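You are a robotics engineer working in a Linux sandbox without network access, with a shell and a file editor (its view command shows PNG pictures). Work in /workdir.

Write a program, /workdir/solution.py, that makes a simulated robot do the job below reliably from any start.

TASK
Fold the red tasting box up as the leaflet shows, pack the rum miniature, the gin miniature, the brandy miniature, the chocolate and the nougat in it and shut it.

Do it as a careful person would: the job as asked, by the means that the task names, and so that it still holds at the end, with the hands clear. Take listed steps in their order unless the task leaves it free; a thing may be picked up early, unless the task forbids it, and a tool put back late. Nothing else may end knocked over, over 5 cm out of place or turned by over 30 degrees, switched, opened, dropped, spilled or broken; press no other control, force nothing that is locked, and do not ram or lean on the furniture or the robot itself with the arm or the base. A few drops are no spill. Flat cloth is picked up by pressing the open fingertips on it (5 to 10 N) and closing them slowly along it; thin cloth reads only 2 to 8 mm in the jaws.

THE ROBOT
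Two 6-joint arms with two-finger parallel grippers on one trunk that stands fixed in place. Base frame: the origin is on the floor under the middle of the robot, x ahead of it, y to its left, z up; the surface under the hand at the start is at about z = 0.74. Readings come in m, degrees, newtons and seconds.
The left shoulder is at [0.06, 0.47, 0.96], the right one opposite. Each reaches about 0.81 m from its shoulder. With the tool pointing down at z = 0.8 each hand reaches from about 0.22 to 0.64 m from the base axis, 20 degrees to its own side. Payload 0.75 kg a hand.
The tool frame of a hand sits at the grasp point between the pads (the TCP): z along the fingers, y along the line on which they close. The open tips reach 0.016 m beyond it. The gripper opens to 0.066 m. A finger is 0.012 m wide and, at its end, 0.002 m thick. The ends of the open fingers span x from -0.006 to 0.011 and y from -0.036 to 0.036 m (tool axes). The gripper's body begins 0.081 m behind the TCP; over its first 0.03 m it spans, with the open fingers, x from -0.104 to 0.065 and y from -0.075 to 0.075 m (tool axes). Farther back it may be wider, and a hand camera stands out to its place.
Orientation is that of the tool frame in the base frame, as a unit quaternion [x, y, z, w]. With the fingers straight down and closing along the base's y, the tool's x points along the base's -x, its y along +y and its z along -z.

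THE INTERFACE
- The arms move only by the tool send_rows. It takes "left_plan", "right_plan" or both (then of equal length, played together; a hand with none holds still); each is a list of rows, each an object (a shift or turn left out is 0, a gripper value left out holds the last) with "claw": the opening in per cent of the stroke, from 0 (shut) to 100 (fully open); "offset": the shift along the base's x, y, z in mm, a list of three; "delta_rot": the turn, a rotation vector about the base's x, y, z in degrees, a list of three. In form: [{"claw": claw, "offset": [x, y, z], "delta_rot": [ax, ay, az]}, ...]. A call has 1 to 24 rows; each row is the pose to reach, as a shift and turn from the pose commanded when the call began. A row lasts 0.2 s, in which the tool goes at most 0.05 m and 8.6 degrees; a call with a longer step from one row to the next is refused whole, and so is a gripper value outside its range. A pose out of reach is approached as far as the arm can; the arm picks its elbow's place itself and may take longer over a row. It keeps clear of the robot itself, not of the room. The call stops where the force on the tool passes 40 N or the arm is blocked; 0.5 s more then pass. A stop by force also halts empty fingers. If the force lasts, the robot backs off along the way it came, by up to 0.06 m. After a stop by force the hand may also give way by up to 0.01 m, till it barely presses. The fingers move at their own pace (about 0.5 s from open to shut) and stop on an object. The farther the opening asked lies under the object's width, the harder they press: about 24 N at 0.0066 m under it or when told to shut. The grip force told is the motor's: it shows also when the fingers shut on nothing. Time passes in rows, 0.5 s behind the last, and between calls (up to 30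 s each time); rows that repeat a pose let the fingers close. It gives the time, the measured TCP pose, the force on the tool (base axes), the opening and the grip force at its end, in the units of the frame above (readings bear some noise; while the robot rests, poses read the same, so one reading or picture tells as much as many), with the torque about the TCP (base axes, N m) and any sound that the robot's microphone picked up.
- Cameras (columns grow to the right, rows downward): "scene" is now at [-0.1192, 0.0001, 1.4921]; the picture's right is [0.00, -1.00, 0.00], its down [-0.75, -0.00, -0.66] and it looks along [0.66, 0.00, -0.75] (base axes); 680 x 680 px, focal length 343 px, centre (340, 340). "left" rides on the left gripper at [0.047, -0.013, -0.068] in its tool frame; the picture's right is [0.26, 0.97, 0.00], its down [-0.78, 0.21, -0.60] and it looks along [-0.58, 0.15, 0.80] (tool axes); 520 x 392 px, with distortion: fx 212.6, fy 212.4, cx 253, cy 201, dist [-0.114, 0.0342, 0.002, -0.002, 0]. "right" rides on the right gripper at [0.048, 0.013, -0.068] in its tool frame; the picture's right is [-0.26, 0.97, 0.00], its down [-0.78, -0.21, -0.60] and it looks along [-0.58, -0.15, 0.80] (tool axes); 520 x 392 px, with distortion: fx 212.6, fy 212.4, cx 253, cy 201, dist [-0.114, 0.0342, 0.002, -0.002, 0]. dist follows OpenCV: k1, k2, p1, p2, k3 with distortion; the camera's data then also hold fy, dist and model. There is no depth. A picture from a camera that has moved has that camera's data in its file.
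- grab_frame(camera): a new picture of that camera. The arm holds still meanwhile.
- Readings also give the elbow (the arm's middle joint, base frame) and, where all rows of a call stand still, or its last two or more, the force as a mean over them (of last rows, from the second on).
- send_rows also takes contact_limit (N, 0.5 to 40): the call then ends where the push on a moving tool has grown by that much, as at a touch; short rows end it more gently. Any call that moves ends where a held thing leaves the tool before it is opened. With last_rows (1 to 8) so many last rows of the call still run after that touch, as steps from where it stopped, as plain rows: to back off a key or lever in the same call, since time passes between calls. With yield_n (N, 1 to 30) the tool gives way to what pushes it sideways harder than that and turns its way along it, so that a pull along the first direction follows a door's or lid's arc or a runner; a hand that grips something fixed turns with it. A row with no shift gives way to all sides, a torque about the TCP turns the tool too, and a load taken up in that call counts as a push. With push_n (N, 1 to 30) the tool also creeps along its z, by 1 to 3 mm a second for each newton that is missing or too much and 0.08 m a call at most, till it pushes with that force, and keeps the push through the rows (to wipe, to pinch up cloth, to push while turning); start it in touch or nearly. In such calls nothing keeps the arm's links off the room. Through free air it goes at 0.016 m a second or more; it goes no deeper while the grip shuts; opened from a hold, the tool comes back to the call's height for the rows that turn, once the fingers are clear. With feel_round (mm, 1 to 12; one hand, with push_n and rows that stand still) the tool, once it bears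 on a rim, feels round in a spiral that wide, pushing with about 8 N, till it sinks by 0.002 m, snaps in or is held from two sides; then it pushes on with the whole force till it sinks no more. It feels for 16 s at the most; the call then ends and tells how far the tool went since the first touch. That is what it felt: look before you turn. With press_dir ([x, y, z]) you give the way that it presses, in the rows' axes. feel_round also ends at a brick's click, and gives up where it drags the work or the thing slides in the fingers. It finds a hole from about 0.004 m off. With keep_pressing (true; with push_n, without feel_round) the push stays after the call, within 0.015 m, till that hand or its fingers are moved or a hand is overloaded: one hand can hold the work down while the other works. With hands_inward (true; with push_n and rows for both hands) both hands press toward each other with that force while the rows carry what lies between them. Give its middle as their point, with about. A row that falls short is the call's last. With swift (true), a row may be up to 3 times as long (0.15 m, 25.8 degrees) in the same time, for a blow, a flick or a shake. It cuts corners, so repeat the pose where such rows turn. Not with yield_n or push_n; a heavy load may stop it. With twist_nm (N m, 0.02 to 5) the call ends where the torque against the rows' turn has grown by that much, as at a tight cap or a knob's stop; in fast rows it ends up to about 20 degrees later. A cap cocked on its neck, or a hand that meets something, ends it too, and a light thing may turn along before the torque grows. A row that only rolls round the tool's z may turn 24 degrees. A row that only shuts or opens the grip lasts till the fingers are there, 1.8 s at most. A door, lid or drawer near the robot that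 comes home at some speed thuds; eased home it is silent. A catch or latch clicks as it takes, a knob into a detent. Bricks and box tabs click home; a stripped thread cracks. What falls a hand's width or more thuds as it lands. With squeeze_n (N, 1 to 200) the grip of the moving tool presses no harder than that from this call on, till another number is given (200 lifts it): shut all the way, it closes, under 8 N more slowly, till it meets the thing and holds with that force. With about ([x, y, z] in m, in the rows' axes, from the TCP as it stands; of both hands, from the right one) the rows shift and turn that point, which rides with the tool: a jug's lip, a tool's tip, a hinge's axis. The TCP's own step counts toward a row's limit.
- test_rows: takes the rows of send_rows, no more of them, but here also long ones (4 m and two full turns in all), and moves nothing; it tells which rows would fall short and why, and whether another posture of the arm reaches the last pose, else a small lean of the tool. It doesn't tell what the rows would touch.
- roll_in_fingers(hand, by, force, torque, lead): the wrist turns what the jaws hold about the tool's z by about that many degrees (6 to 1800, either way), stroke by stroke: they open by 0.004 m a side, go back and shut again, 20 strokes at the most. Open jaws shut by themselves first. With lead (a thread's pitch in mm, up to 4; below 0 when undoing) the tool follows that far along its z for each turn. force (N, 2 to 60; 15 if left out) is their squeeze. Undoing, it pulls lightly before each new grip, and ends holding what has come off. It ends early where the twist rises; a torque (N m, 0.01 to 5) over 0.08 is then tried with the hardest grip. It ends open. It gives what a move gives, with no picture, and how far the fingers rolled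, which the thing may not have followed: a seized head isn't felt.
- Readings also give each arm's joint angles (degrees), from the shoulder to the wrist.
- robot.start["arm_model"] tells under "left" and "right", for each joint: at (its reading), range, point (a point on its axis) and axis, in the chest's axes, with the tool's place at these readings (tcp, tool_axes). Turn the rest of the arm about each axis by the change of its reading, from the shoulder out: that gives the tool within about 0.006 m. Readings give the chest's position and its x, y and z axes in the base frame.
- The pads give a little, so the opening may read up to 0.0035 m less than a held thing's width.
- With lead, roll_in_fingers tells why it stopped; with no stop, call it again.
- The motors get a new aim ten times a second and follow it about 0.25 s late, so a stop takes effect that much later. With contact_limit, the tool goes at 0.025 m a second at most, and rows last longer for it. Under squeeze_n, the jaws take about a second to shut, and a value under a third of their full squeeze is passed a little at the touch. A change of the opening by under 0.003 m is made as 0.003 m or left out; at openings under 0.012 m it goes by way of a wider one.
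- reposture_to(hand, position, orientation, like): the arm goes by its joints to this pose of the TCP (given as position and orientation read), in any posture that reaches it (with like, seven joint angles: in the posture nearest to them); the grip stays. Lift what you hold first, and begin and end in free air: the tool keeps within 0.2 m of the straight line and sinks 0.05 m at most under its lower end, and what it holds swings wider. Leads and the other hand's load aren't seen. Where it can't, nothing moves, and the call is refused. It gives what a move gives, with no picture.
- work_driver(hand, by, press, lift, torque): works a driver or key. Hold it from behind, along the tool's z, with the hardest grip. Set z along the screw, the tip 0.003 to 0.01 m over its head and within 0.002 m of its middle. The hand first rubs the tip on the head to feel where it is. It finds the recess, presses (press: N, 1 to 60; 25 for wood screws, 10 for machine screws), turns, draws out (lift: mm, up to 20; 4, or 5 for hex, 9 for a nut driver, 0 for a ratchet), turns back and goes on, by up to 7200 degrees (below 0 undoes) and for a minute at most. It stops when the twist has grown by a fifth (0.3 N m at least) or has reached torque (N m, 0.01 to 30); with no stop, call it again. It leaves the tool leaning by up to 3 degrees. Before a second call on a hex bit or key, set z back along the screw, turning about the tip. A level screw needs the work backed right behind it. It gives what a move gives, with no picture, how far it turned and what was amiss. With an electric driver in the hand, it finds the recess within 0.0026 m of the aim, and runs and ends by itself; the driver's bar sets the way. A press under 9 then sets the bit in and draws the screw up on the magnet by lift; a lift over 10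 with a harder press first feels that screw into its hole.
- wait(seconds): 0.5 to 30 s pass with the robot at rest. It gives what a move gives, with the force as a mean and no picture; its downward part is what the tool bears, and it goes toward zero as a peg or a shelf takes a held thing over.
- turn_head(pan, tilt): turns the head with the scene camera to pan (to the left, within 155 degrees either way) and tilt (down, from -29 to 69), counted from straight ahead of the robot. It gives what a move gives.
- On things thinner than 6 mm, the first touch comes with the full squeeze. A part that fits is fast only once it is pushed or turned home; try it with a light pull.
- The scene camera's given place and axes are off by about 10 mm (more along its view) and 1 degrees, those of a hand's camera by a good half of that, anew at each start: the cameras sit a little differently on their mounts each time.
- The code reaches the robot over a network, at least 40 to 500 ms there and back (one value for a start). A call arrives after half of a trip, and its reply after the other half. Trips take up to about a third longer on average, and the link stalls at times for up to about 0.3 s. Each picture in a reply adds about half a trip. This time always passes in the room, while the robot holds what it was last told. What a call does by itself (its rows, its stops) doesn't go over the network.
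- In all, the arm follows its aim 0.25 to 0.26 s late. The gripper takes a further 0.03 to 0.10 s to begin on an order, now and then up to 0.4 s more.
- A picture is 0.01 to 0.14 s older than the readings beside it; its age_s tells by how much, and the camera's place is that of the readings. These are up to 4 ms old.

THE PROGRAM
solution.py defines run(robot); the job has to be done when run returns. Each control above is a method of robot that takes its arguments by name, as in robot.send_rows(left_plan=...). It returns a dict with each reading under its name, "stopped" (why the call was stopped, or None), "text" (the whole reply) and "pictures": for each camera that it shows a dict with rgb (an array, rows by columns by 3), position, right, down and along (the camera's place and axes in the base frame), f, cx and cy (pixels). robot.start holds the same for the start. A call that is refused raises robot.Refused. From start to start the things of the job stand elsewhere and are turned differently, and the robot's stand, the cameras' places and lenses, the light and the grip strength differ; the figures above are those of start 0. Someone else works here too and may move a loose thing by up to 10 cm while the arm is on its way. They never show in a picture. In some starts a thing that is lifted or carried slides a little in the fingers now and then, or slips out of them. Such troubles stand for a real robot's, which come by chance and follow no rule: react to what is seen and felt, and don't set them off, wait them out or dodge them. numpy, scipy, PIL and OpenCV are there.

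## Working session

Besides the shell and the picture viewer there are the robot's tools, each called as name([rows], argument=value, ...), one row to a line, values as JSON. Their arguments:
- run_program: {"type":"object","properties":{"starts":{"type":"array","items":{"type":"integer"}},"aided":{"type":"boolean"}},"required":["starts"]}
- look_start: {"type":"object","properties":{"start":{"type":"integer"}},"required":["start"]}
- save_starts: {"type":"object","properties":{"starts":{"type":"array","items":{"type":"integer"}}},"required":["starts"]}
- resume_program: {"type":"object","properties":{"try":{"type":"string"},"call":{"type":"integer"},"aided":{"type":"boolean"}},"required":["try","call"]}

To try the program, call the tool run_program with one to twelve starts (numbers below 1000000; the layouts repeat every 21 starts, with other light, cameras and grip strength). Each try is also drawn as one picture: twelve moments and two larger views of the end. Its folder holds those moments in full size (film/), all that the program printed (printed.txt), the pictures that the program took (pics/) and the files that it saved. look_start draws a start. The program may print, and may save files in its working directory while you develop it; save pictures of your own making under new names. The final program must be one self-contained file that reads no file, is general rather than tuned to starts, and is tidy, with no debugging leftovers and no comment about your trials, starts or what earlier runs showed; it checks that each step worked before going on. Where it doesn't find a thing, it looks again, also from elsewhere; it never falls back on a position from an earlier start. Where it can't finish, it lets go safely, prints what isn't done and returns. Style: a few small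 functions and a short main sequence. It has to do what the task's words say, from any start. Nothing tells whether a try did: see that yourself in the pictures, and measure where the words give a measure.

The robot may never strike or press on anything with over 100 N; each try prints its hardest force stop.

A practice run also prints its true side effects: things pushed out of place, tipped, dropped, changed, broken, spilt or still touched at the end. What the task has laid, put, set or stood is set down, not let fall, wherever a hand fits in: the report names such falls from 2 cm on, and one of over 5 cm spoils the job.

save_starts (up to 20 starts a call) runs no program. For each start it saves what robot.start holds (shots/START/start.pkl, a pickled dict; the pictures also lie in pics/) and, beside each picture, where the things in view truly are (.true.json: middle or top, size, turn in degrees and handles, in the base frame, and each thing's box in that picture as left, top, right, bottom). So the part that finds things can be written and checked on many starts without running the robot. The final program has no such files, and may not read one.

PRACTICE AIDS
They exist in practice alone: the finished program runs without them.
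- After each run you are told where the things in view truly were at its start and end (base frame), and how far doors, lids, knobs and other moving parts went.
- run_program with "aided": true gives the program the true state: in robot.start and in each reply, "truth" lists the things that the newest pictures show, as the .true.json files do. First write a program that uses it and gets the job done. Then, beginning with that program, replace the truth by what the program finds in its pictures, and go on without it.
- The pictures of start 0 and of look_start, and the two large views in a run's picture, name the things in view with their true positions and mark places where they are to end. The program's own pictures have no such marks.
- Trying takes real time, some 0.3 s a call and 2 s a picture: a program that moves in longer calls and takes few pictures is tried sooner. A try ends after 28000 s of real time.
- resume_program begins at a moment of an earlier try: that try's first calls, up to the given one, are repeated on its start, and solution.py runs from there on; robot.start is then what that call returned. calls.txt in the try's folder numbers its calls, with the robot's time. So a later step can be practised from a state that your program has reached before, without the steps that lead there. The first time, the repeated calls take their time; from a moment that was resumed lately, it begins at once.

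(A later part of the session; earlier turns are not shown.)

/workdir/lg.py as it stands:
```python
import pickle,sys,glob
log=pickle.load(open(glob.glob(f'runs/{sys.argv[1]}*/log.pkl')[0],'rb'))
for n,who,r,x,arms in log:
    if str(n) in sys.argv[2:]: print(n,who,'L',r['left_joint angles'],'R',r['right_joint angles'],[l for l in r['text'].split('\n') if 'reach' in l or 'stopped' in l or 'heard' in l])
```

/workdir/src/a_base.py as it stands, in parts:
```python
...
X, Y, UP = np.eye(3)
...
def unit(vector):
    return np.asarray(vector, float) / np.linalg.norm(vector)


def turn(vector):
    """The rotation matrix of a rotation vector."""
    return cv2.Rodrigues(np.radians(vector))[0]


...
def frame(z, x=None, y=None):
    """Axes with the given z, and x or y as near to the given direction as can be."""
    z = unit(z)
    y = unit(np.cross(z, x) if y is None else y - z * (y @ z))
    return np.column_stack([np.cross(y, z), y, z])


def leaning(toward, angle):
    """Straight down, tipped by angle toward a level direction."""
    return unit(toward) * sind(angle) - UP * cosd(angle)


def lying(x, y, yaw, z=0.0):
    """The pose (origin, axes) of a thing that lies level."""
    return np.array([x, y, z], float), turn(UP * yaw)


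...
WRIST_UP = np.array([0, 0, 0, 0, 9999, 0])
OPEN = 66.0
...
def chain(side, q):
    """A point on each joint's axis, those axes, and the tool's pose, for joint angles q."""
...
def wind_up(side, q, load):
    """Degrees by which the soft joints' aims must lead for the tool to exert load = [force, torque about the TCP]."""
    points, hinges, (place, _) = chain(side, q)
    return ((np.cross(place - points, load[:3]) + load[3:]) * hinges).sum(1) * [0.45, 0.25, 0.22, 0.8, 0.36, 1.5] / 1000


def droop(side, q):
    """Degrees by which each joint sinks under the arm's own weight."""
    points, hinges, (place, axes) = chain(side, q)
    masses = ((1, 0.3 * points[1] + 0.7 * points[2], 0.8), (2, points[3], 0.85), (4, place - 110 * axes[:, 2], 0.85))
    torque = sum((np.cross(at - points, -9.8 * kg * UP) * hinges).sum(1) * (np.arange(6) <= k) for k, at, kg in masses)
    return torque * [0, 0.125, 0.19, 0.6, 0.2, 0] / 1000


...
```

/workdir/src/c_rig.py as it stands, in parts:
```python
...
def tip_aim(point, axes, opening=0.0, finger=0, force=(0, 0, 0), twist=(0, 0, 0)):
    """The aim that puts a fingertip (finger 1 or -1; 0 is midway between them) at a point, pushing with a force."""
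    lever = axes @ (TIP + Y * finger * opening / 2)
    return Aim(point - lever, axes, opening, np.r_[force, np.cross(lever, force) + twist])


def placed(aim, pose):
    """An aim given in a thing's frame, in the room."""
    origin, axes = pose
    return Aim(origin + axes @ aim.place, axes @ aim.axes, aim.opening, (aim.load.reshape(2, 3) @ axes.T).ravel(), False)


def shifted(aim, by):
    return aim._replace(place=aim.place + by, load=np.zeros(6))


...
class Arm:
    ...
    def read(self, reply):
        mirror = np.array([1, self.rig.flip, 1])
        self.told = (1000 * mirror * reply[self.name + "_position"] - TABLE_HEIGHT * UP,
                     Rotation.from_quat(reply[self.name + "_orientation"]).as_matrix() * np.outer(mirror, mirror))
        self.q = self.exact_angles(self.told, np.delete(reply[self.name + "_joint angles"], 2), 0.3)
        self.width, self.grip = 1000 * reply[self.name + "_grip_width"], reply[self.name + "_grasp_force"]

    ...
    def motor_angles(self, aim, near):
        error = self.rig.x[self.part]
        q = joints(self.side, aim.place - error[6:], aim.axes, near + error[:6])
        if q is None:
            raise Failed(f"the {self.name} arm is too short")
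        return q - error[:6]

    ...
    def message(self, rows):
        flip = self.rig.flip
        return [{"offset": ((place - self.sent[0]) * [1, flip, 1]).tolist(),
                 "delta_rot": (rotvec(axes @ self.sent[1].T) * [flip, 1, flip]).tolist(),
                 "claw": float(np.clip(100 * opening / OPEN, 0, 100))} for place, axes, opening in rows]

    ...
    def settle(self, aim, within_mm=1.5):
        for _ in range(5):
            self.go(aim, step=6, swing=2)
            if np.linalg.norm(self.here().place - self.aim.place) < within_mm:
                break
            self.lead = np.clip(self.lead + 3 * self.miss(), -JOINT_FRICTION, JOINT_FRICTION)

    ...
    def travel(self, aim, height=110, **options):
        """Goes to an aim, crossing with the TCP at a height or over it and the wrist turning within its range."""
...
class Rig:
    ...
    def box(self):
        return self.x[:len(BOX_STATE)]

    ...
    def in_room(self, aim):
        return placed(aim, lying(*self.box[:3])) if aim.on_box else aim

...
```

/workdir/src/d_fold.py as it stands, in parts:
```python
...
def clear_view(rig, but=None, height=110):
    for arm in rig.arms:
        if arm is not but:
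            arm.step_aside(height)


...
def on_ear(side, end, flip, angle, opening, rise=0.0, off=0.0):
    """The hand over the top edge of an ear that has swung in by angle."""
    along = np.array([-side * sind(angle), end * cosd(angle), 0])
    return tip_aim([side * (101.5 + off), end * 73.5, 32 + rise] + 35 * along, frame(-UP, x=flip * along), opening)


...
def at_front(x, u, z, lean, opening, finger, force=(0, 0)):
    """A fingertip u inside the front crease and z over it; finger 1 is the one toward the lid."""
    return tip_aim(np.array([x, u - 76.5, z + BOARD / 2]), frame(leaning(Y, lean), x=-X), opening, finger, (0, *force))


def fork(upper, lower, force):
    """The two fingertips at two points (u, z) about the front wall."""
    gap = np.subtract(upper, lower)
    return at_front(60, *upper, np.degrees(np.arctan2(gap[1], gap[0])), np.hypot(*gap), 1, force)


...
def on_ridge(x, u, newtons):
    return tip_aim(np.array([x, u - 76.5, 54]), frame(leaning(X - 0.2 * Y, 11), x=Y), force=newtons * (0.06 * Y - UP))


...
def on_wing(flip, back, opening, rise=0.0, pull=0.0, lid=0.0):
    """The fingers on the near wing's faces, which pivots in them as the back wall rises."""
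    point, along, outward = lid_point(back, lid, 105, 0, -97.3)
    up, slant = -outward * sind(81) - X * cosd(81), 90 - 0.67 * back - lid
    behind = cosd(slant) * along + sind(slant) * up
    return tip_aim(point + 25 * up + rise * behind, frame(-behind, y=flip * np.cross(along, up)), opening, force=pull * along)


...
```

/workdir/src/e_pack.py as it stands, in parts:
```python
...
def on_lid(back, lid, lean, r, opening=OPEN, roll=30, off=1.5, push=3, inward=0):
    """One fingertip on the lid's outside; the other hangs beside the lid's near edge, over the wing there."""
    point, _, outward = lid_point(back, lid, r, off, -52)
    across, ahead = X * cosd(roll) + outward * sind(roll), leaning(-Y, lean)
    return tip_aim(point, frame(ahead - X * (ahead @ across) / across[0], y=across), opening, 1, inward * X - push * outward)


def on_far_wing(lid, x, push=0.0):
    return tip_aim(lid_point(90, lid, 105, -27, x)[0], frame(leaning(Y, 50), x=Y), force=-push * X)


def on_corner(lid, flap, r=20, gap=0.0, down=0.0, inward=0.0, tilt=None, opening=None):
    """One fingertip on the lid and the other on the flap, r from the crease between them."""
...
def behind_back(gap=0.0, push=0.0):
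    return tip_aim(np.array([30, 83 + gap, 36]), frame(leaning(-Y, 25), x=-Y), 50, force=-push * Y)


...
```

```bash
cd /workdir && ls runs/068_start8 | head -30; ls runs/068_start8/film runs/068_start3/film; ./tr 068_start3 336 378 | cut -c1-170; python3 lg.py 068_start3 350 355 360
```

```text
0003_s.jpg
0005_s.jpg
0006_L.jpg
0008_L.jpg
0010_L.jpg
0013_L.jpg
0015_L.jpg
0018_L.jpg
0021_s.jpg
0022_R.jpg
0024_R.jpg
0026_R.jpg
0029_R.jpg
0031_R.jpg
0034_R.jpg
0098_s.jpg
0101_s.jpg
0104_s.jpg
0107_s.jpg
0110_s.jpg
0114_R.jpg
0114_s.jpg
0124_R.jpg
0124_s.jpg
0137_R.jpg
0137_s.jpg
0140_s.jpg
0143_s.jpg
0147_R.jpg
0147_s.jpg
runs/068_start3/film:
00_0s.png
01_46s.png
02_114s.png
03_186s.png
04_300s.png
05_369s.png
06_436s.png
07_493s.png
08_580s.png
09_678s.png
10_813s.png
11_865s.png

runs/068_start8/film:
00_0s.png
01_67s.png
02_116s.png
03_203s.png
04_334s.png
05_388s.png
06_475s.png
07_527s.png
08_632s.png
09_788s.png
10_877s.png
11_915s.png
337 travel<raise_front R[0 -183 84] e[0 -2 0] F[-3 -2 4] w59.1 g0 | ri3 in17 ns82 nfe87 nbe88 fs84 ffe88 | 365 4 1 
338 raise_front R[2 -178 32] e[2 -1 -1] F[-3 -2 2] w59.1 g0 | ri3 in17 ns82 nfe87 nbe88 fs84 ffe88 | 365 4 1 
339 settle<raise_front R[1 -169 26] e[1 -1 -1] F[-2 -1 2] w59.1 g0 | ri3 in17 ns82 nfe87 nbe88 fs84 ffe88 | 365 4 1 
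340 settle<raise_front R[0 -168 25] e[0 1 -1] F[-1 -1 0] w59.1 g0 | ri3 in17 ns82 nfe87 nbe88 fs84 ffe88 | 365 4 1 
341 settle<raise_front R[-2 -168 25] e[-2 1 -2] F[-1 0 -3] w59.1 g0 | ri3 in17 ns82 nfe87 nbe88 fs84 ffe88 | 365 4 1 
342 settle<raise_front R[-1 -166 29] e[-1 2 2] F[1 0 -2] w59.1 g0 | ri3 in17 ns82 nfe87 nbe88 fs84 ffe88 | 365 4 1 
343 settle<raise_front R[1 -166 29] e[1 2 2] F[0 0 1] w59.1 g0 | ri3 in17 ns82 nfe87 nbe88 fs84 ffe88 | 365 4 1 
344 raise_front R[3 -63 83] e[3 1 6] F[-2 -6 7] w58.6 g0 | fr86 ri8 in18 ns82 nfe89 nbe88 fs84 ffe89 | 365 4 1 
345 wait<raise_front L[3 13 6] e[3 -2 2] F[-2 4 22] w40.0 g0 R[3 -62 82] e[3 2 6] F[-3 -5 7] w58.6 g0 | fr87 ri8 in18 ns82 nfe89 nbe88 fs84 ffe89 | 365 4 1 
346 raise_front R[27 -191 60] e[-3 0 -1] F[-3 0 3] w0.0 g26 | fr47 ri6 in18 ns82 nfe88 nbe88 fs84 ffe88 | 365 4 1 
347 roll_over R[57 -139 22] e[-3 -2 -1] F[-4 -2 2] w0.0 g26 | fr47 ri6 in18 ns82 nfe88 nbe88 fs84 ffe88 | 365 4 1 
348 roll_over R[60 -71 54] e[0 -2 -2] F[-2 -5 0] w45.1 g0 | fr92 ri15 in28 ns82 nfe105 nbe88 fs83 ffe109 | 366 4 1 
349 roll_over R[61 -65 45] e[1 -2 -3] F[-5 -8 10] w45.4 g1 | fr94 ri48 in37 ns81 nfe118 nbe88 fs82 ffe128 | 366 4 1 
350 roll_over R[61 -66 44] e[1 4 0] F[2 5 13] w42.1 g5 | fr91 ri54 in38 ns84 nfe116 nbe88 fs84 ffe112 | 366 4 1 
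351 roll_over R[61 -63 46] e[1 6 12] F[-7 -4 22] w33.5 g3 | fr92 ri58 in39 ns87 nfe118 nbe88 fs87 ffe113 | 366 4 1 
352 let_go<roll_over L[4 11 8] e[0 -2 1] F[0 1 -2] w0.0 g26 | fr92 ri59 in39 ns88 nfe118 nbe88 fs88 ffe114 | 366 4 1 
353 let_go<roll_over L[5 14 109] e[2 1 2] F[0 0 -3] w0.0 g26 | fr92 ri61 in39 ns89 nfe118 nbe88 fs88 ffe114 | 366 4 1 
354 roll_over L[6 114 109] e[0 1 1] F[3 -2 -2] w0.0 g26 | fr92 ri62 in39 nfe118 nbe88 fs89 ffe114 | 366 4 1 
355 roll_over R[64 -59 46] e[4 9 23] F[-11 -11 29] w28.1 g8 | fr91 ri65 in41 nfe113 nbe88 fs91 ffe113 | 368 6 1 
356 roll_over R[65 -60 45] e[4 11 31] F[-13 -12 30] w24.3 g25 | fr91 ri55 in62 nfe108 nbe88 fs92 ffe108 | 369 6 1 
357 travel<latch L[-71 17 97] e[27 42 8] F[-2 4 1] w0.0 g25 | fr91 ri51 in71 ns92 nfe105 nbe88 fs92 ffe105 | 369 7 1 
358 travel<latch L[-94 -23 87] e[-2 0 -2] F[-1 2 0] w0.0 g26 | fr91 ri45 in84 ns92 nfe102 nbe88 fs92 ffe102 | 369 7 1 
359 settle<latch L[-73 -74 76] e[-1 -2 2] F[-4 8 0] w0.0 g26 | fr91 ri46 in87 ns92 nfe100 nbe88 fs92 ffe100 | 369 7 1 
360 settle<latch L[-71 -73 75] e[1 -1 1] F[0 -1 0] w0.0 g26 | fr91 ri46 in89 ns92 nfe100 nbe88 fs92 ffe100 | 369 7 1 
361 latch R[61 -70 13] e[1 2 -2] F[3 2 11] w10.0 g9 | fr90 ri69 in109 ns88 nfe90 nbe87 fs88 ffe90 | 368 6 1 
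362 settle<latch L[-71 -72 61] e[1 1 0] F[0 1 1] w0.0 g26 | fr90 ri69 in109 ns88 nfe90 nbe87 fs88 ffe90 | 368 6 1 
363 latch R[61 -70 12] e[1 2 -2] F[0 -1 6] w10.0 g4 | fr90 ri69 in109 ns88 nfe90 nbe87 fs88 ffe90 | 368 6 1 
364 latch L[-70 -71 52] e[2 2 -2] F[-1 0 32] w0.0 g26 | fr90 ri70 in109 ns88 nfe90 nbe87 fs88 ffe90 | 368 6 1 
365 wait<latch L[-70 -70 51] e[2 2 -4] F[0 -1 30] w0.0 g26 R[61 -70 11] e[1 2 -4] F[2 1 2] w9.5 g2 | fr90 ri89 in92 ns89 nfe90 nbe87 fs89 ffe90 | 368 6 1 !! heard: click,
366 latch R[61 -71 4] e[1 1 -4] F[4 3 12] w9.2 g6 | fr90 ri91 in90 ns89 nfe90 nbe87 fs89 ffe90 | 368 6 1 
367 latch R[58 -75 7] e[-2 -3 -8] F[1 2 -4] w30.5 g0 | fr90 ri92 in87 ns89 nfe90 nbe87 fs89 ffe90 | 368 6 1 
368 latch L[-91 -21 89] e[1 1 0] F[2 -7 0] w0.0 g26 | fr89 ri92 in87 ns90 nfe90 nbe87 fs90 ffe90 | 367 7 1 
369 let_go R[59 -72 11] e[1 3 1] F[0 0 0] w65.9 g0 | fr89 ri92 in87 ns90 nfe90 nbe87 fs90 ffe90 | 367 7 1 
370 let_go R[58 -75 67] e[-1 0 -2] F[0 0 -2] w65.9 g0 | fr89 ri92 in87 ns90 nfe90 nbe87 fs90 ffe90 | 367 7 1 
371 travel<step_aside L[-39 412 246] e[0 1 2] F[0 -1 -3] w65.6 g0 | fr89 ri92 in87 ns90 nfe90 nbe87 fs90 ffe90 | 367 7 1 
372 travel<step_aside R[-58 -425 247] e[2 4 3] F[4 1 0] w65.9 g0 | fr89 ri92 nfe90 nbe87 | 367 7 1 
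374 travel<hold_down R[-1 -67 130] e[-1 1 -1] F[-3 -5 -1] w0.0 g24 | fr89 ri92 in87 ns90 nfe90 nbe87 fs90 ffe90 fbe88 | 367 7 1 
375 hold_down R[0 -67 55] e[0 1 0] F[1 0 2] w0.0 g24 | fr89 ri92 in87 ns90 nfe90 nbe87 fs90 ffe90 fbe88 | 367 7 1 
376 hold_down R[-1 -68 52] e[-1 0 1] F[-2 -1 24] w0.0 g25 | fr89 ri92 in87 ns90 nfe90 nbe87 fs90 ffe90 fbe88 | 367 7 1 
377 let_go R[-2 -70 52] e[0 -1 -2] F[5 5 -2] w0.0 g24 | fr89 ri92 in87 ns90 nfe90 nbe87 fs90 ffe90 fbe88 | 367 6 1 
378 let_go R[-2 -71 114] e[0 -2 0] F[0 -1 -3] w0.0 g25 | fr89 ri92 in87 ns90 nfe90 nbe87 fs90 ffe90 fbe88 | 367 6 1 
350 work<roll_over<fold_front L [45.8, 42.4, 0.0, 92.4, 49.1, 30.4, 103.1] R [37.5, 40.5, 0.0, 86.2, 40.0, 42.0, 10.6] []
355 work<roll_over<fold_front L [35.5, 19.9, 0.0, 109.2, 45.3, 39.8, 99.6] R [44.6, 47.0, 0.0, 66.9, 8.4, 60.9, 41.2] []
360 go<settle<latch L [67.9, 53.7, 0.0, 48.0, -5.4, 74.3, -15.3] R [46.4, 50.8, 0.0, 59.9, 2.1, 68.4, 45.8] []
```

```bash
cd /workdir
cat > probe1.py <<'E'
def guard(rig, arm, aims):
    rows = []
    for aim in map(rig.in_room, aims):
        q = arm.motor_angles(aim, WRIST_UP); q = q + wind_up(arm.side, q, aim.load) - droop(arm.side, q)
        rows.append((*chain(arm.side, q)[2], aim.opening))
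    r = rig.robot.test_rows(**{arm.name + "_plan": arm.message(rows)})
    return r["text"]
def probe(rig):
    L, R = rig.left, rig.right
    clear_view(rig)
    rig.x[:3] = 368, 15, 0
    rig.in_room = lambda aim: placed(aim, lying(*rig.box[:3], 35)) if aim.on_box else aim
    pin = fork((13, 13), (-4, 13), (0, 0))
    R.travel(pin); R.settle(pin)
    L.travel(shifted(on_ridge(-72, 4, 0), [-40, 150, 35]))
    for name, a in (("free", on_ridge(-72, 4, 0)), ("30N", on_ridge(-72, 4, 30)), ("up20", shifted(on_ridge(-72, 4, 0), 20*UP)), ("y50", shifted(on_ridge(-72, 4, 0), [0, 50, 35]))):
        print(name, guard(rig, L, [a._replace(place=a.place + d * X) for d in range(-10, 51, 5)])[:900])
    clear_view(rig)
STEPS = (("probe", probe),)
E
./mk "$(cat probe1.py)"
```

```text
(no output)
```

run_program(starts=[8], aided=true)

```text
start 8: the program ran to its end; ended at 27 s after 13 calls; force stops 0; side effects: none; picture: runs/069_start8/film.png
truly, at the start (base frame, m): red tasting box middle [0.461, -0.058, 0.741], turned 7.0 degrees; rum miniature middle [0.403, -0.472, 0.75], turned -166.0 degrees; red tasting box inside top [0.46, -0.056, 0.743], turned 7.0 degrees; gin miniature middle [0.594, -0.274, 0.75], turned -63.0 degrees; brandy miniature middle [0.32, -0.268, 0.75], turned 177.0 degrees; chocolate middle [0.566, 0.335, 0.749], turned 4.0 degrees; nougat middle [0.46, 0.41, 0.749], turned 108.0 degrees; red tasting box left front ear middle [0.348, -0.175, 0.741], turned to -0.0 degrees (shut 90.0, open 0.0); red tasting box left back ear middle [0.324, 0.026, 0.741], turned to 0.0 degrees (shut 90.0, open 0.0); red tasting box left lid wing middle [0.322, 0.126, 0.741], turned to 0.0 degrees (shut 90.0, open 0.0); red tasting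 box inner wall middle [0.479, -0.212, 0.741], turned to -0.0 degrees (shut 90.0, open 0.0); red tasting box wall top middle [0.476, -0.185, 0.741], turned to -0.0 degrees (shut 90.0, open 0.0); red tasting box back wall middle [0.449, 0.042, 0.741], turned to -0.0 degrees (shut 90.0, open 0.0); red tasting box lid middle [0.437, 0.137, 0.741], turned to 0.0 degrees (shut 90.0, open 0.0); red tasting box front wall middle [0.473, -0.158, 0.741], turned to -0.0 degrees (shut 90.0, open 0.0); red tasting box left side middle [0.336, -0.073, 0.741], turned to 0.0 degrees (shut 90.0, open 0.0)
truly, at the end (base frame, m): red tasting box middle [0.461, -0.058, 0.741], turned 7.0 degrees; rum miniature middle [0.403, -0.472, 0.75], turned -166.0 degrees; red tasting box inside top [0.46, -0.056, 0.743], turned 7.0 degrees; gin miniature middle [0.594, -0.274, 0.75], turned -63.0 degrees; brandy miniature middle [0.32, -0.268, 0.75], turned 177.0 degrees; chocolate middle [0.566, 0.335, 0.749], turned 4.0 degrees; nougat middle [0.46, 0.41, 0.749], turned 108.0 degrees; red tasting box lid flap middle [0.426, 0.227, 0.741], turned to 0.0 degrees (shut 90.0, open 0.0); red tasting box left front ear middle [0.348, -0.175, 0.741], turned to -0.0 degrees (shut 90.0, open 0.0); red tasting box inner wall middle [0.479, -0.212, 0.741], turned to -0.0 degrees (shut 90.0, open 0.0); red tasting box wall top middle [0.476, -0.185, 0.741], turned to -0.0 degrees (shut 90.0, open 0.0); red tasting box left lid wing middle [0.322, 0.126, 0.741], turned to 0.0 degrees (shut 90.0, open 0.0); red tasting box front wall middle [0.473, -0.158, 0.741], turned to -0.0 degrees (shut 90.0, open 0.0); red tasting box lid middle [0.437, 0.137, 0.741], turned to 0.0 degrees (shut 90.0, open 0.0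); red tasting box left side middle [0.336, -0.073, 0.741], turned to 0.0 degrees (shut 90.0, open 0.0); red tasting box right lid wing middle [0.551, 0.154, 0.741], turned to 0.0 degrees (shut 90.0, open 0.0)
truly, parts that move: red tasting box left front ear turns from 90 (shut) to 0 (open) degrees: -0 at the start, -0 to -0 on the way, -0 at the end; red tasting box left back ear turns from 90 (shut) to 0 (open) degrees: 0 at the start, 0 to 0 on the way, 0 at the end; red tasting box left lid wing turns from 90 (shut) to 0 (open) degrees: 0 at the start, 0 to 0 on the way, 0 at the end; red tasting box inner wall turns from 90 (shut) to 0 (open) degrees: -0 at the start, -0 to -0 on the way, -0 at the end; red tasting box wall top turns from 90 (shut) to 0 (open) degrees: -0 at the start, -0 to -0 on the way, -0 at the end; red tasting box back wall turns from 90 (shut) to 0 (open) degrees: -0 at the start, -0 to -0 on the way, -0 at the end; red tasting box lid turns from 90 (shut) to 0 (open) degrees: 0 at the start, 0 to 0 on the way, 0 at the end; red tasting box front wall turns from 90 (shut) to 0 (open) degrees: -0 at the start, -0 to -0 on the way, -0 at the end
free every row is in reach
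30N every row is in reach
up20 every row is in reach
y50 every row is in reach
DONE
0@0  real 14s (moves 13 pics 0)
```

```bash
cd /workdir && python3 - <<'E'
s=open('probe1.py').read()
s=s.replace("range(-10, 51, 5)","range(10, 125, 5)")
s=s.replace("    clear_view(rig)\nSTEPS","""    for yaw in (0, 30, 60, 90, -30, -60):
        a = on_ridge(-72, 4, 0); a = a._replace(axes=turn(UP*yaw) @ a.axes, place=a.place + 45*UP)
        print(yaw, guard(rig, L, [a._replace(place=a.place + d * Y) for d in range(200, -30, -10)])[:300])
    clear_view(rig)
STEPS""").replace("[:900]","[:400]")
open('probe1.py','w').write(s)
E
./mk "$(cat probe1.py)"
```

```text
(no output)
```

run_program(starts=[8], aided=true)

```text
start 8: the program ran to its end; ended at 20 s after 9 calls; force stops 0; side effects: none; picture: runs/070_start8/film.png
truly, at the start (base frame, m): red tasting box middle [0.461, -0.058, 0.741], turned 7.0 degrees; rum miniature middle [0.403, -0.472, 0.75], turned -166.0 degrees; red tasting box inside top [0.46, -0.056, 0.743], turned 7.0 degrees; gin miniature middle [0.594, -0.274, 0.75], turned -63.0 degrees; brandy miniature middle [0.32, -0.268, 0.75], turned 177.0 degrees; chocolate middle [0.566, 0.335, 0.749], turned 4.0 degrees; nougat middle [0.46, 0.41, 0.749], turned 108.0 degrees; red tasting box left front ear middle [0.348, -0.175, 0.741], turned to -0.0 degrees (shut 90.0, open 0.0); red tasting box left back ear middle [0.324, 0.026, 0.741], turned to 0.0 degrees (shut 90.0, open 0.0); red tasting box left lid wing middle [0.322, 0.126, 0.741], turned to 0.0 degrees (shut 90.0, open 0.0); red tasting box inner wall middle [0.479, -0.212, 0.741], turned to -0.0 degrees (shut 90.0, open 0.0); red tasting box wall top middle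 [0.476, -0.185, 0.741], turned to -0.0 degrees (shut 90.0, open 0.0); red tasting box back wall middle [0.449, 0.042, 0.741], turned to -0.0 degrees (shut 90.0, open 0.0); red tasting box lid middle [0.437, 0.137, 0.741], turned to 0.0 degrees (shut 90.0, open 0.0); red tasting box front wall middle [0.473, -0.158, 0.741], turned to -0.0 degrees (shut 90.0, open 0.0); red tasting box left side middle [0.336, -0.073, 0.741], turned to 0.0 degrees (shut 90.0, open 0.0)
truly, at the end (base frame, m): red tasting box middle [0.461, -0.058, 0.741], turned 7.0 degrees; rum miniature middle [0.403, -0.472, 0.75], turned -166.0 degrees; red tasting box inside top [0.46, -0.056, 0.743], turned 7.0 degrees; gin miniature middle [0.594, -0.274, 0.75], turned -63.0 degrees; brandy miniature middle [0.32, -0.268, 0.75], turned 177.0 degrees; chocolate middle [0.566, 0.335, 0.749], turned 4.0 degrees; nougat middle [0.46, 0.41, 0.749], turned 108.0 degrees; red tasting box left side middle [0.336, -0.073, 0.741], turned to 0.0 degrees (shut 90.0, open 0.0); red tasting box back wall middle [0.449, 0.042, 0.741], turned to -0.0 degrees (shut 90.0, open 0.0); red tasting box front wall middle [0.473, -0.158, 0.741], turned to -0.0 degrees (shut 90.0, open 0.0); red tasting box left back ear middle [0.324, 0.026, 0.741], turned to 0.0 degrees (shut 90.0, open 0.0); red tasting box wall top middle [0.476, -0.185, 0.741], turned to -0.0 degrees (shut 90.0, open 0.0); red tasting box left lid wing middle [0.322, 0.126, 0.741], turned to 0.0 degrees (shut 90.0, open 0.0); red tasting box left front ear middle [0.348, -0.175, 0.741], turned to -0.0 degrees (shut 90.0, open 0.0); red tasting box right side middle [0.585, -0.043, 0.741], turned to 0.0 degrees (shut 90.0, open 0.0); red tasting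 box inner wall middle [0.479, -0.212, 0.741], turned to -0.0 degrees (shut 90.0, open 0.0)
truly, parts that move: red tasting box left front ear turns from 90 (shut) to 0 (open) degrees: -0 at the start, -0 to -0 on the way, -0 at the end; red tasting box left back ear turns from 90 (shut) to 0 (open) degrees: 0 at the start, 0 to 0 on the way, 0 at the end; red tasting box left lid wing turns from 90 (shut) to 0 (open) degrees: 0 at the start, 0 to 0 on the way, 0 at the end; red tasting box inner wall turns from 90 (shut) to 0 (open) degrees: -0 at the start, -0 to -0 on the way, -0 at the end; red tasting box wall top turns from 90 (shut) to 0 (open) degrees: -0 at the start, -0 to -0 on the way, -0 at the end; red tasting box back wall turns from 90 (shut) to 0 (open) degrees: -0 at the start, -0 to -0 on the way, -0 at the end; red tasting box lid turns from 90 (shut) to 0 (open) degrees: 0 at the start, 0 to 0 on the way, 0 at the end; red tasting box front wall turns from 90 (shut) to 0 (open) degrees: -0 at the start, -0 to -0 on the way, -0 at the end
FAILED probe 9 the left arm is too short
0@0  real 10s (moves 10 pics 0)
```

```bash
cd /workdir && cat > probe1.py <<'E'
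def cmd(rig, arm, aim):
    aim = rig.in_room(aim)
    q = arm.motor_angles(aim, WRIST_UP); q = q + wind_up(arm.side, q, aim.load) - droop(arm.side, q)
    return (*chain(arm.side, q)[2], aim.opening)
def margin(rig, name, station, l, r):
    rig.x[:3] = *station, 0
    L, R = cmd(rig, rig.left, l), cmd(rig, rig.right, r)
    d = unit((R[0] - 120*R[1][:, 2] - L[0] + 120*L[1][:, 2]) * [1, 1, 0])
    ds = np.arange(-40, 80, 5)
    t = rig.robot.test_rows(left_plan=rig.left.message([(L[0] + d*k/2, *L[1:]) for k in ds]), right_plan=rig.right.message([(R[0] - d*k/2, *R[1:]) for k in ds]))["text"]
    print(name, t[:330], file=open("probe.txt", "a"))
def probe(rig):
    clear_view(rig)
    pin = fork((13, 13), (-4, 13), (0, 0))
    margin(rig, "latch", (368, 15), on_ridge(-72, 4, 30), pin)
    margin(rig, "latch0", (368, 15), shifted(on_ridge(-72, 4, 0), 20*UP), pin)
    margin(rig, "latch y50", (368, 15), shifted(on_ridge(-72, 4, 0), [-20, 50, 35]), pin)
    hold = tip_aim(np.array([0, 15, 3.]), frame(leaning(-Y, 30), x=-Y), 40, force=-14*UP)
    margin(rig, "raise", (368, 15), hold, at_front(0, -5, 50, 55, 60, -1, (5, 0)))
    margin(rig, "fork", (368, 15), hold, fork((22, 38), (-9, 28), (-3, -10)))
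    margin(rig, "slide", (400, -100), tip_aim(np.array([0, 215, 3.]), frame(-UP, x=Y), force=-15*UP), tip_aim(np.array([0, -35, 3.]), frame(-UP, x=-Y), force=-15*UP))
    for a in (0, 90, 150):
        for f in (1, -1):
            margin(rig, f"fear{a} {f}", (364, 4), tip_aim(np.array([10, 200, 3.]), frame(-UP, x=Y), OPEN, force=-12*UP), on_ear(1, -1, f, a, 0))
            margin(rig, f"bear{a} {f}", (364, 4), on_ear(1, 1, f, a, 0), tip_aim(np.array([10, -150, 3.]), frame(-UP, x=-Y), OPEN, force=-12*UP))
    hold = tip_aim(np.array([20, 10, 3.]), frame(leaning(Y, 20), x=Y), 40, force=-12*UP)
    for a in (0, 45, 90):
        for f in (1, -1): margin(rig, f"back{a} {f}", (385, 15), on_wing(f, a, 0), hold)
    hold = tip_aim(np.array([0, -25, 23.]), frame(leaning(Y, 40), x=Y), 0, force=-10*UP)
    margin(rig, "lid24", (385, 15), on_lid(90, 24, 10, 115), hold)
    for lid in (32, 56): margin(rig, f"wings{lid}", (385, 15), on_lid(90, lid, 10, 112, 48, inward=2), on_far_wing(lid, 99, 2.5))
    margin(rig, "corner", (385, 15), on_lid(90, 56, 10, 112), on_corner(58, 78, down=2))
    margin(rig, "flap", (385, 15), behind_back(push=4), on_corner(66, 112, down=2, inward=4))
    margin(rig, "home", (385, 15), behind_back(), on_corner(90, 90, down=11, tilt=0, opening=45))
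STEPS = (("probe", probe),)
E
./mk "$(cat probe1.py)"
```

```text
(no output)
```

run_program(starts=[8], aided=true)

```text
start 8: the program ran to its end; ended at 11 s after 32 calls; force stops 0; side effects: none; picture: runs/071_start8/film.png
truly, at the start (base frame, m): red tasting box middle [0.461, -0.058, 0.741], turned 7.0 degrees; rum miniature middle [0.403, -0.472, 0.75], turned -166.0 degrees; red tasting box inside top [0.46, -0.056, 0.743], turned 7.0 degrees; gin miniature middle [0.594, -0.274, 0.75], turned -63.0 degrees; brandy miniature middle [0.32, -0.268, 0.75], turned 177.0 degrees; chocolate middle [0.566, 0.335, 0.749], turned 4.0 degrees; nougat middle [0.46, 0.41, 0.749], turned 108.0 degrees; red tasting box left front ear middle [0.348, -0.175, 0.741], turned to -0.0 degrees (shut 90.0, open 0.0); red tasting box left back ear middle [0.324, 0.026, 0.741], turned to 0.0 degrees (shut 90.0, open 0.0); red tasting box left lid wing middle [0.322, 0.126, 0.741], turned to 0.0 degrees (shut 90.0, open 0.0); red tasting box inner wall middle [0.479, -0.212, 0.741], turned to -0.0 degrees (shut 90.0, open 0.0); red tasting box wall top middle [0.476, -0.185, 0.741], turned to -0.0 degrees (shut 90.0, open 0.0); red tasting box back wall middle [0.449, 0.042, 0.741], turned to -0.0 degrees (shut 90.0, open 0.0); red tasting box lid middle [0.437, 0.137, 0.741], turned to 0.0 degrees (shut 90.0, open 0.0); red tasting box front wall middle [0.473, -0.158, 0.741], turned to -0.0 degrees (shut 90.0, open 0.0); red tasting box left side middle [0.336, -0.073, 0.741], turned to 0.0 degrees (shut 90.0, open 0.0)
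truly, at the end (base frame, m): red tasting box middle [0.461, -0.058, 0.741], turned 7.0 degrees; rum miniature middle [0.403, -0.472, 0.75], turned -166.0 degrees; red tasting box inside top [0.46, -0.056, 0.743], turned 7.0 degrees; gin miniature middle [0.594, -0.274, 0.75], turned -63.0 degrees; brandy miniature middle [0.32, -0.268, 0.75], turned 177.0 degrees; chocolate middle [0.566, 0.335, 0.749], turned 4.0 degrees; nougat middle [0.46, 0.41, 0.749], turned 108.0 degrees; red tasting box lid flap middle [0.426, 0.227, 0.741], turned to 0.0 degrees (shut 90.0, open 0.0); red tasting box left front ear middle [0.348, -0.175, 0.741], turned to -0.0 degrees (shut 90.0, open 0.0); red tasting box inner wall middle [0.479, -0.212, 0.741], turned to -0.0 degrees (shut 90.0, open 0.0); red tasting box wall top middle [0.476, -0.185, 0.741], turned to -0.0 degrees (shut 90.0, open 0.0); red tasting box left lid wing middle [0.322, 0.126, 0.741], turned to 0.0 degrees (shut 90.0, open 0.0); red tasting box lid middle [0.437, 0.137, 0.741], turned to 0.0 degrees (shut 90.0, open 0.0); red tasting box front wall middle [0.473, -0.158, 0.741], turned to -0.0 degrees (shut 90.0, open 0.0); red tasting box right lid wing middle [0.551, 0.154, 0.741], turned to 0.0 degrees (shut 90.0, open 0.0); red tasting box left side middle [0.336, -0.073, 0.741], turned to 0.0 degrees (shut 90.0, open 0.0)
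truly, parts that move: red tasting box left front ear turns from 90 (shut) to 0 (open) degrees: -0 at the start, -0 to -0 on the way, -0 at the end; red tasting box left back ear turns from 90 (shut) to 0 (open) degrees: 0 at the start, 0 to 0 on the way, 0 at the end; red tasting box left lid wing turns from 90 (shut) to 0 (open) degrees: 0 at the start, 0 to 0 on the way, 0 at the end; red tasting box inner wall turns from 90 (shut) to 0 (open) degrees: -0 at the start, -0 to -0 on the way, -0 at the end; red tasting box wall top turns from 90 (shut) to 0 (open) degrees: -0 at the start, -0 to -0 on the way, -0 at the end; red tasting box back wall turns from 90 (shut) to 0 (open) degrees: -0 at the start, -0 to -0 on the way, -0 at the end; red tasting box lid turns from 90 (shut) to 0 (open) degrees: 0 at the start, 0 to 0 on the way, 0 at the end; red tasting box front wall turns from 90 (shut) to 0 (open) degrees: -0 at the start, -0 to -0 on the way, -0 at the end
DONE
0@0  real 9s (moves 3 pics 0)
```

```bash
cd /workdir && cut -c1-260 runs/071_start8/probe.txt
```

```text
latch every row is in reach
latch0 every row is in reach
latch y50 every row is in reach
raise every row is in reach
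fork every row is in reach
slide every row is in reach
fear0 1 every row is in reach
bear0 1 every row is in reach
fear0 -1 every row is in reach
bear0 -1 every row is in reach
fear90 1 every row is in reach
bear90 1 every row is in reach
fear90 -1 every row is in reach
bear90 -1 every row is in reach
fear150 1 every row is in reach
bear150 1 every row is in reach
fear150 -1 every row is in reach
bear150 -1 every row is in reach
back0 1 every row is in reach
back0 -1 every row is in reach
back45 1 every row is in reach
back45 -1 every row is in reach
back90 1 every row is in reach
back90 -1 every row is in reach
lid24 every row is in reach
wings32 every row is in reach
wings56 every row is in reach
corner every row is in reach
flap every row is in reach
home every row is in reach
```

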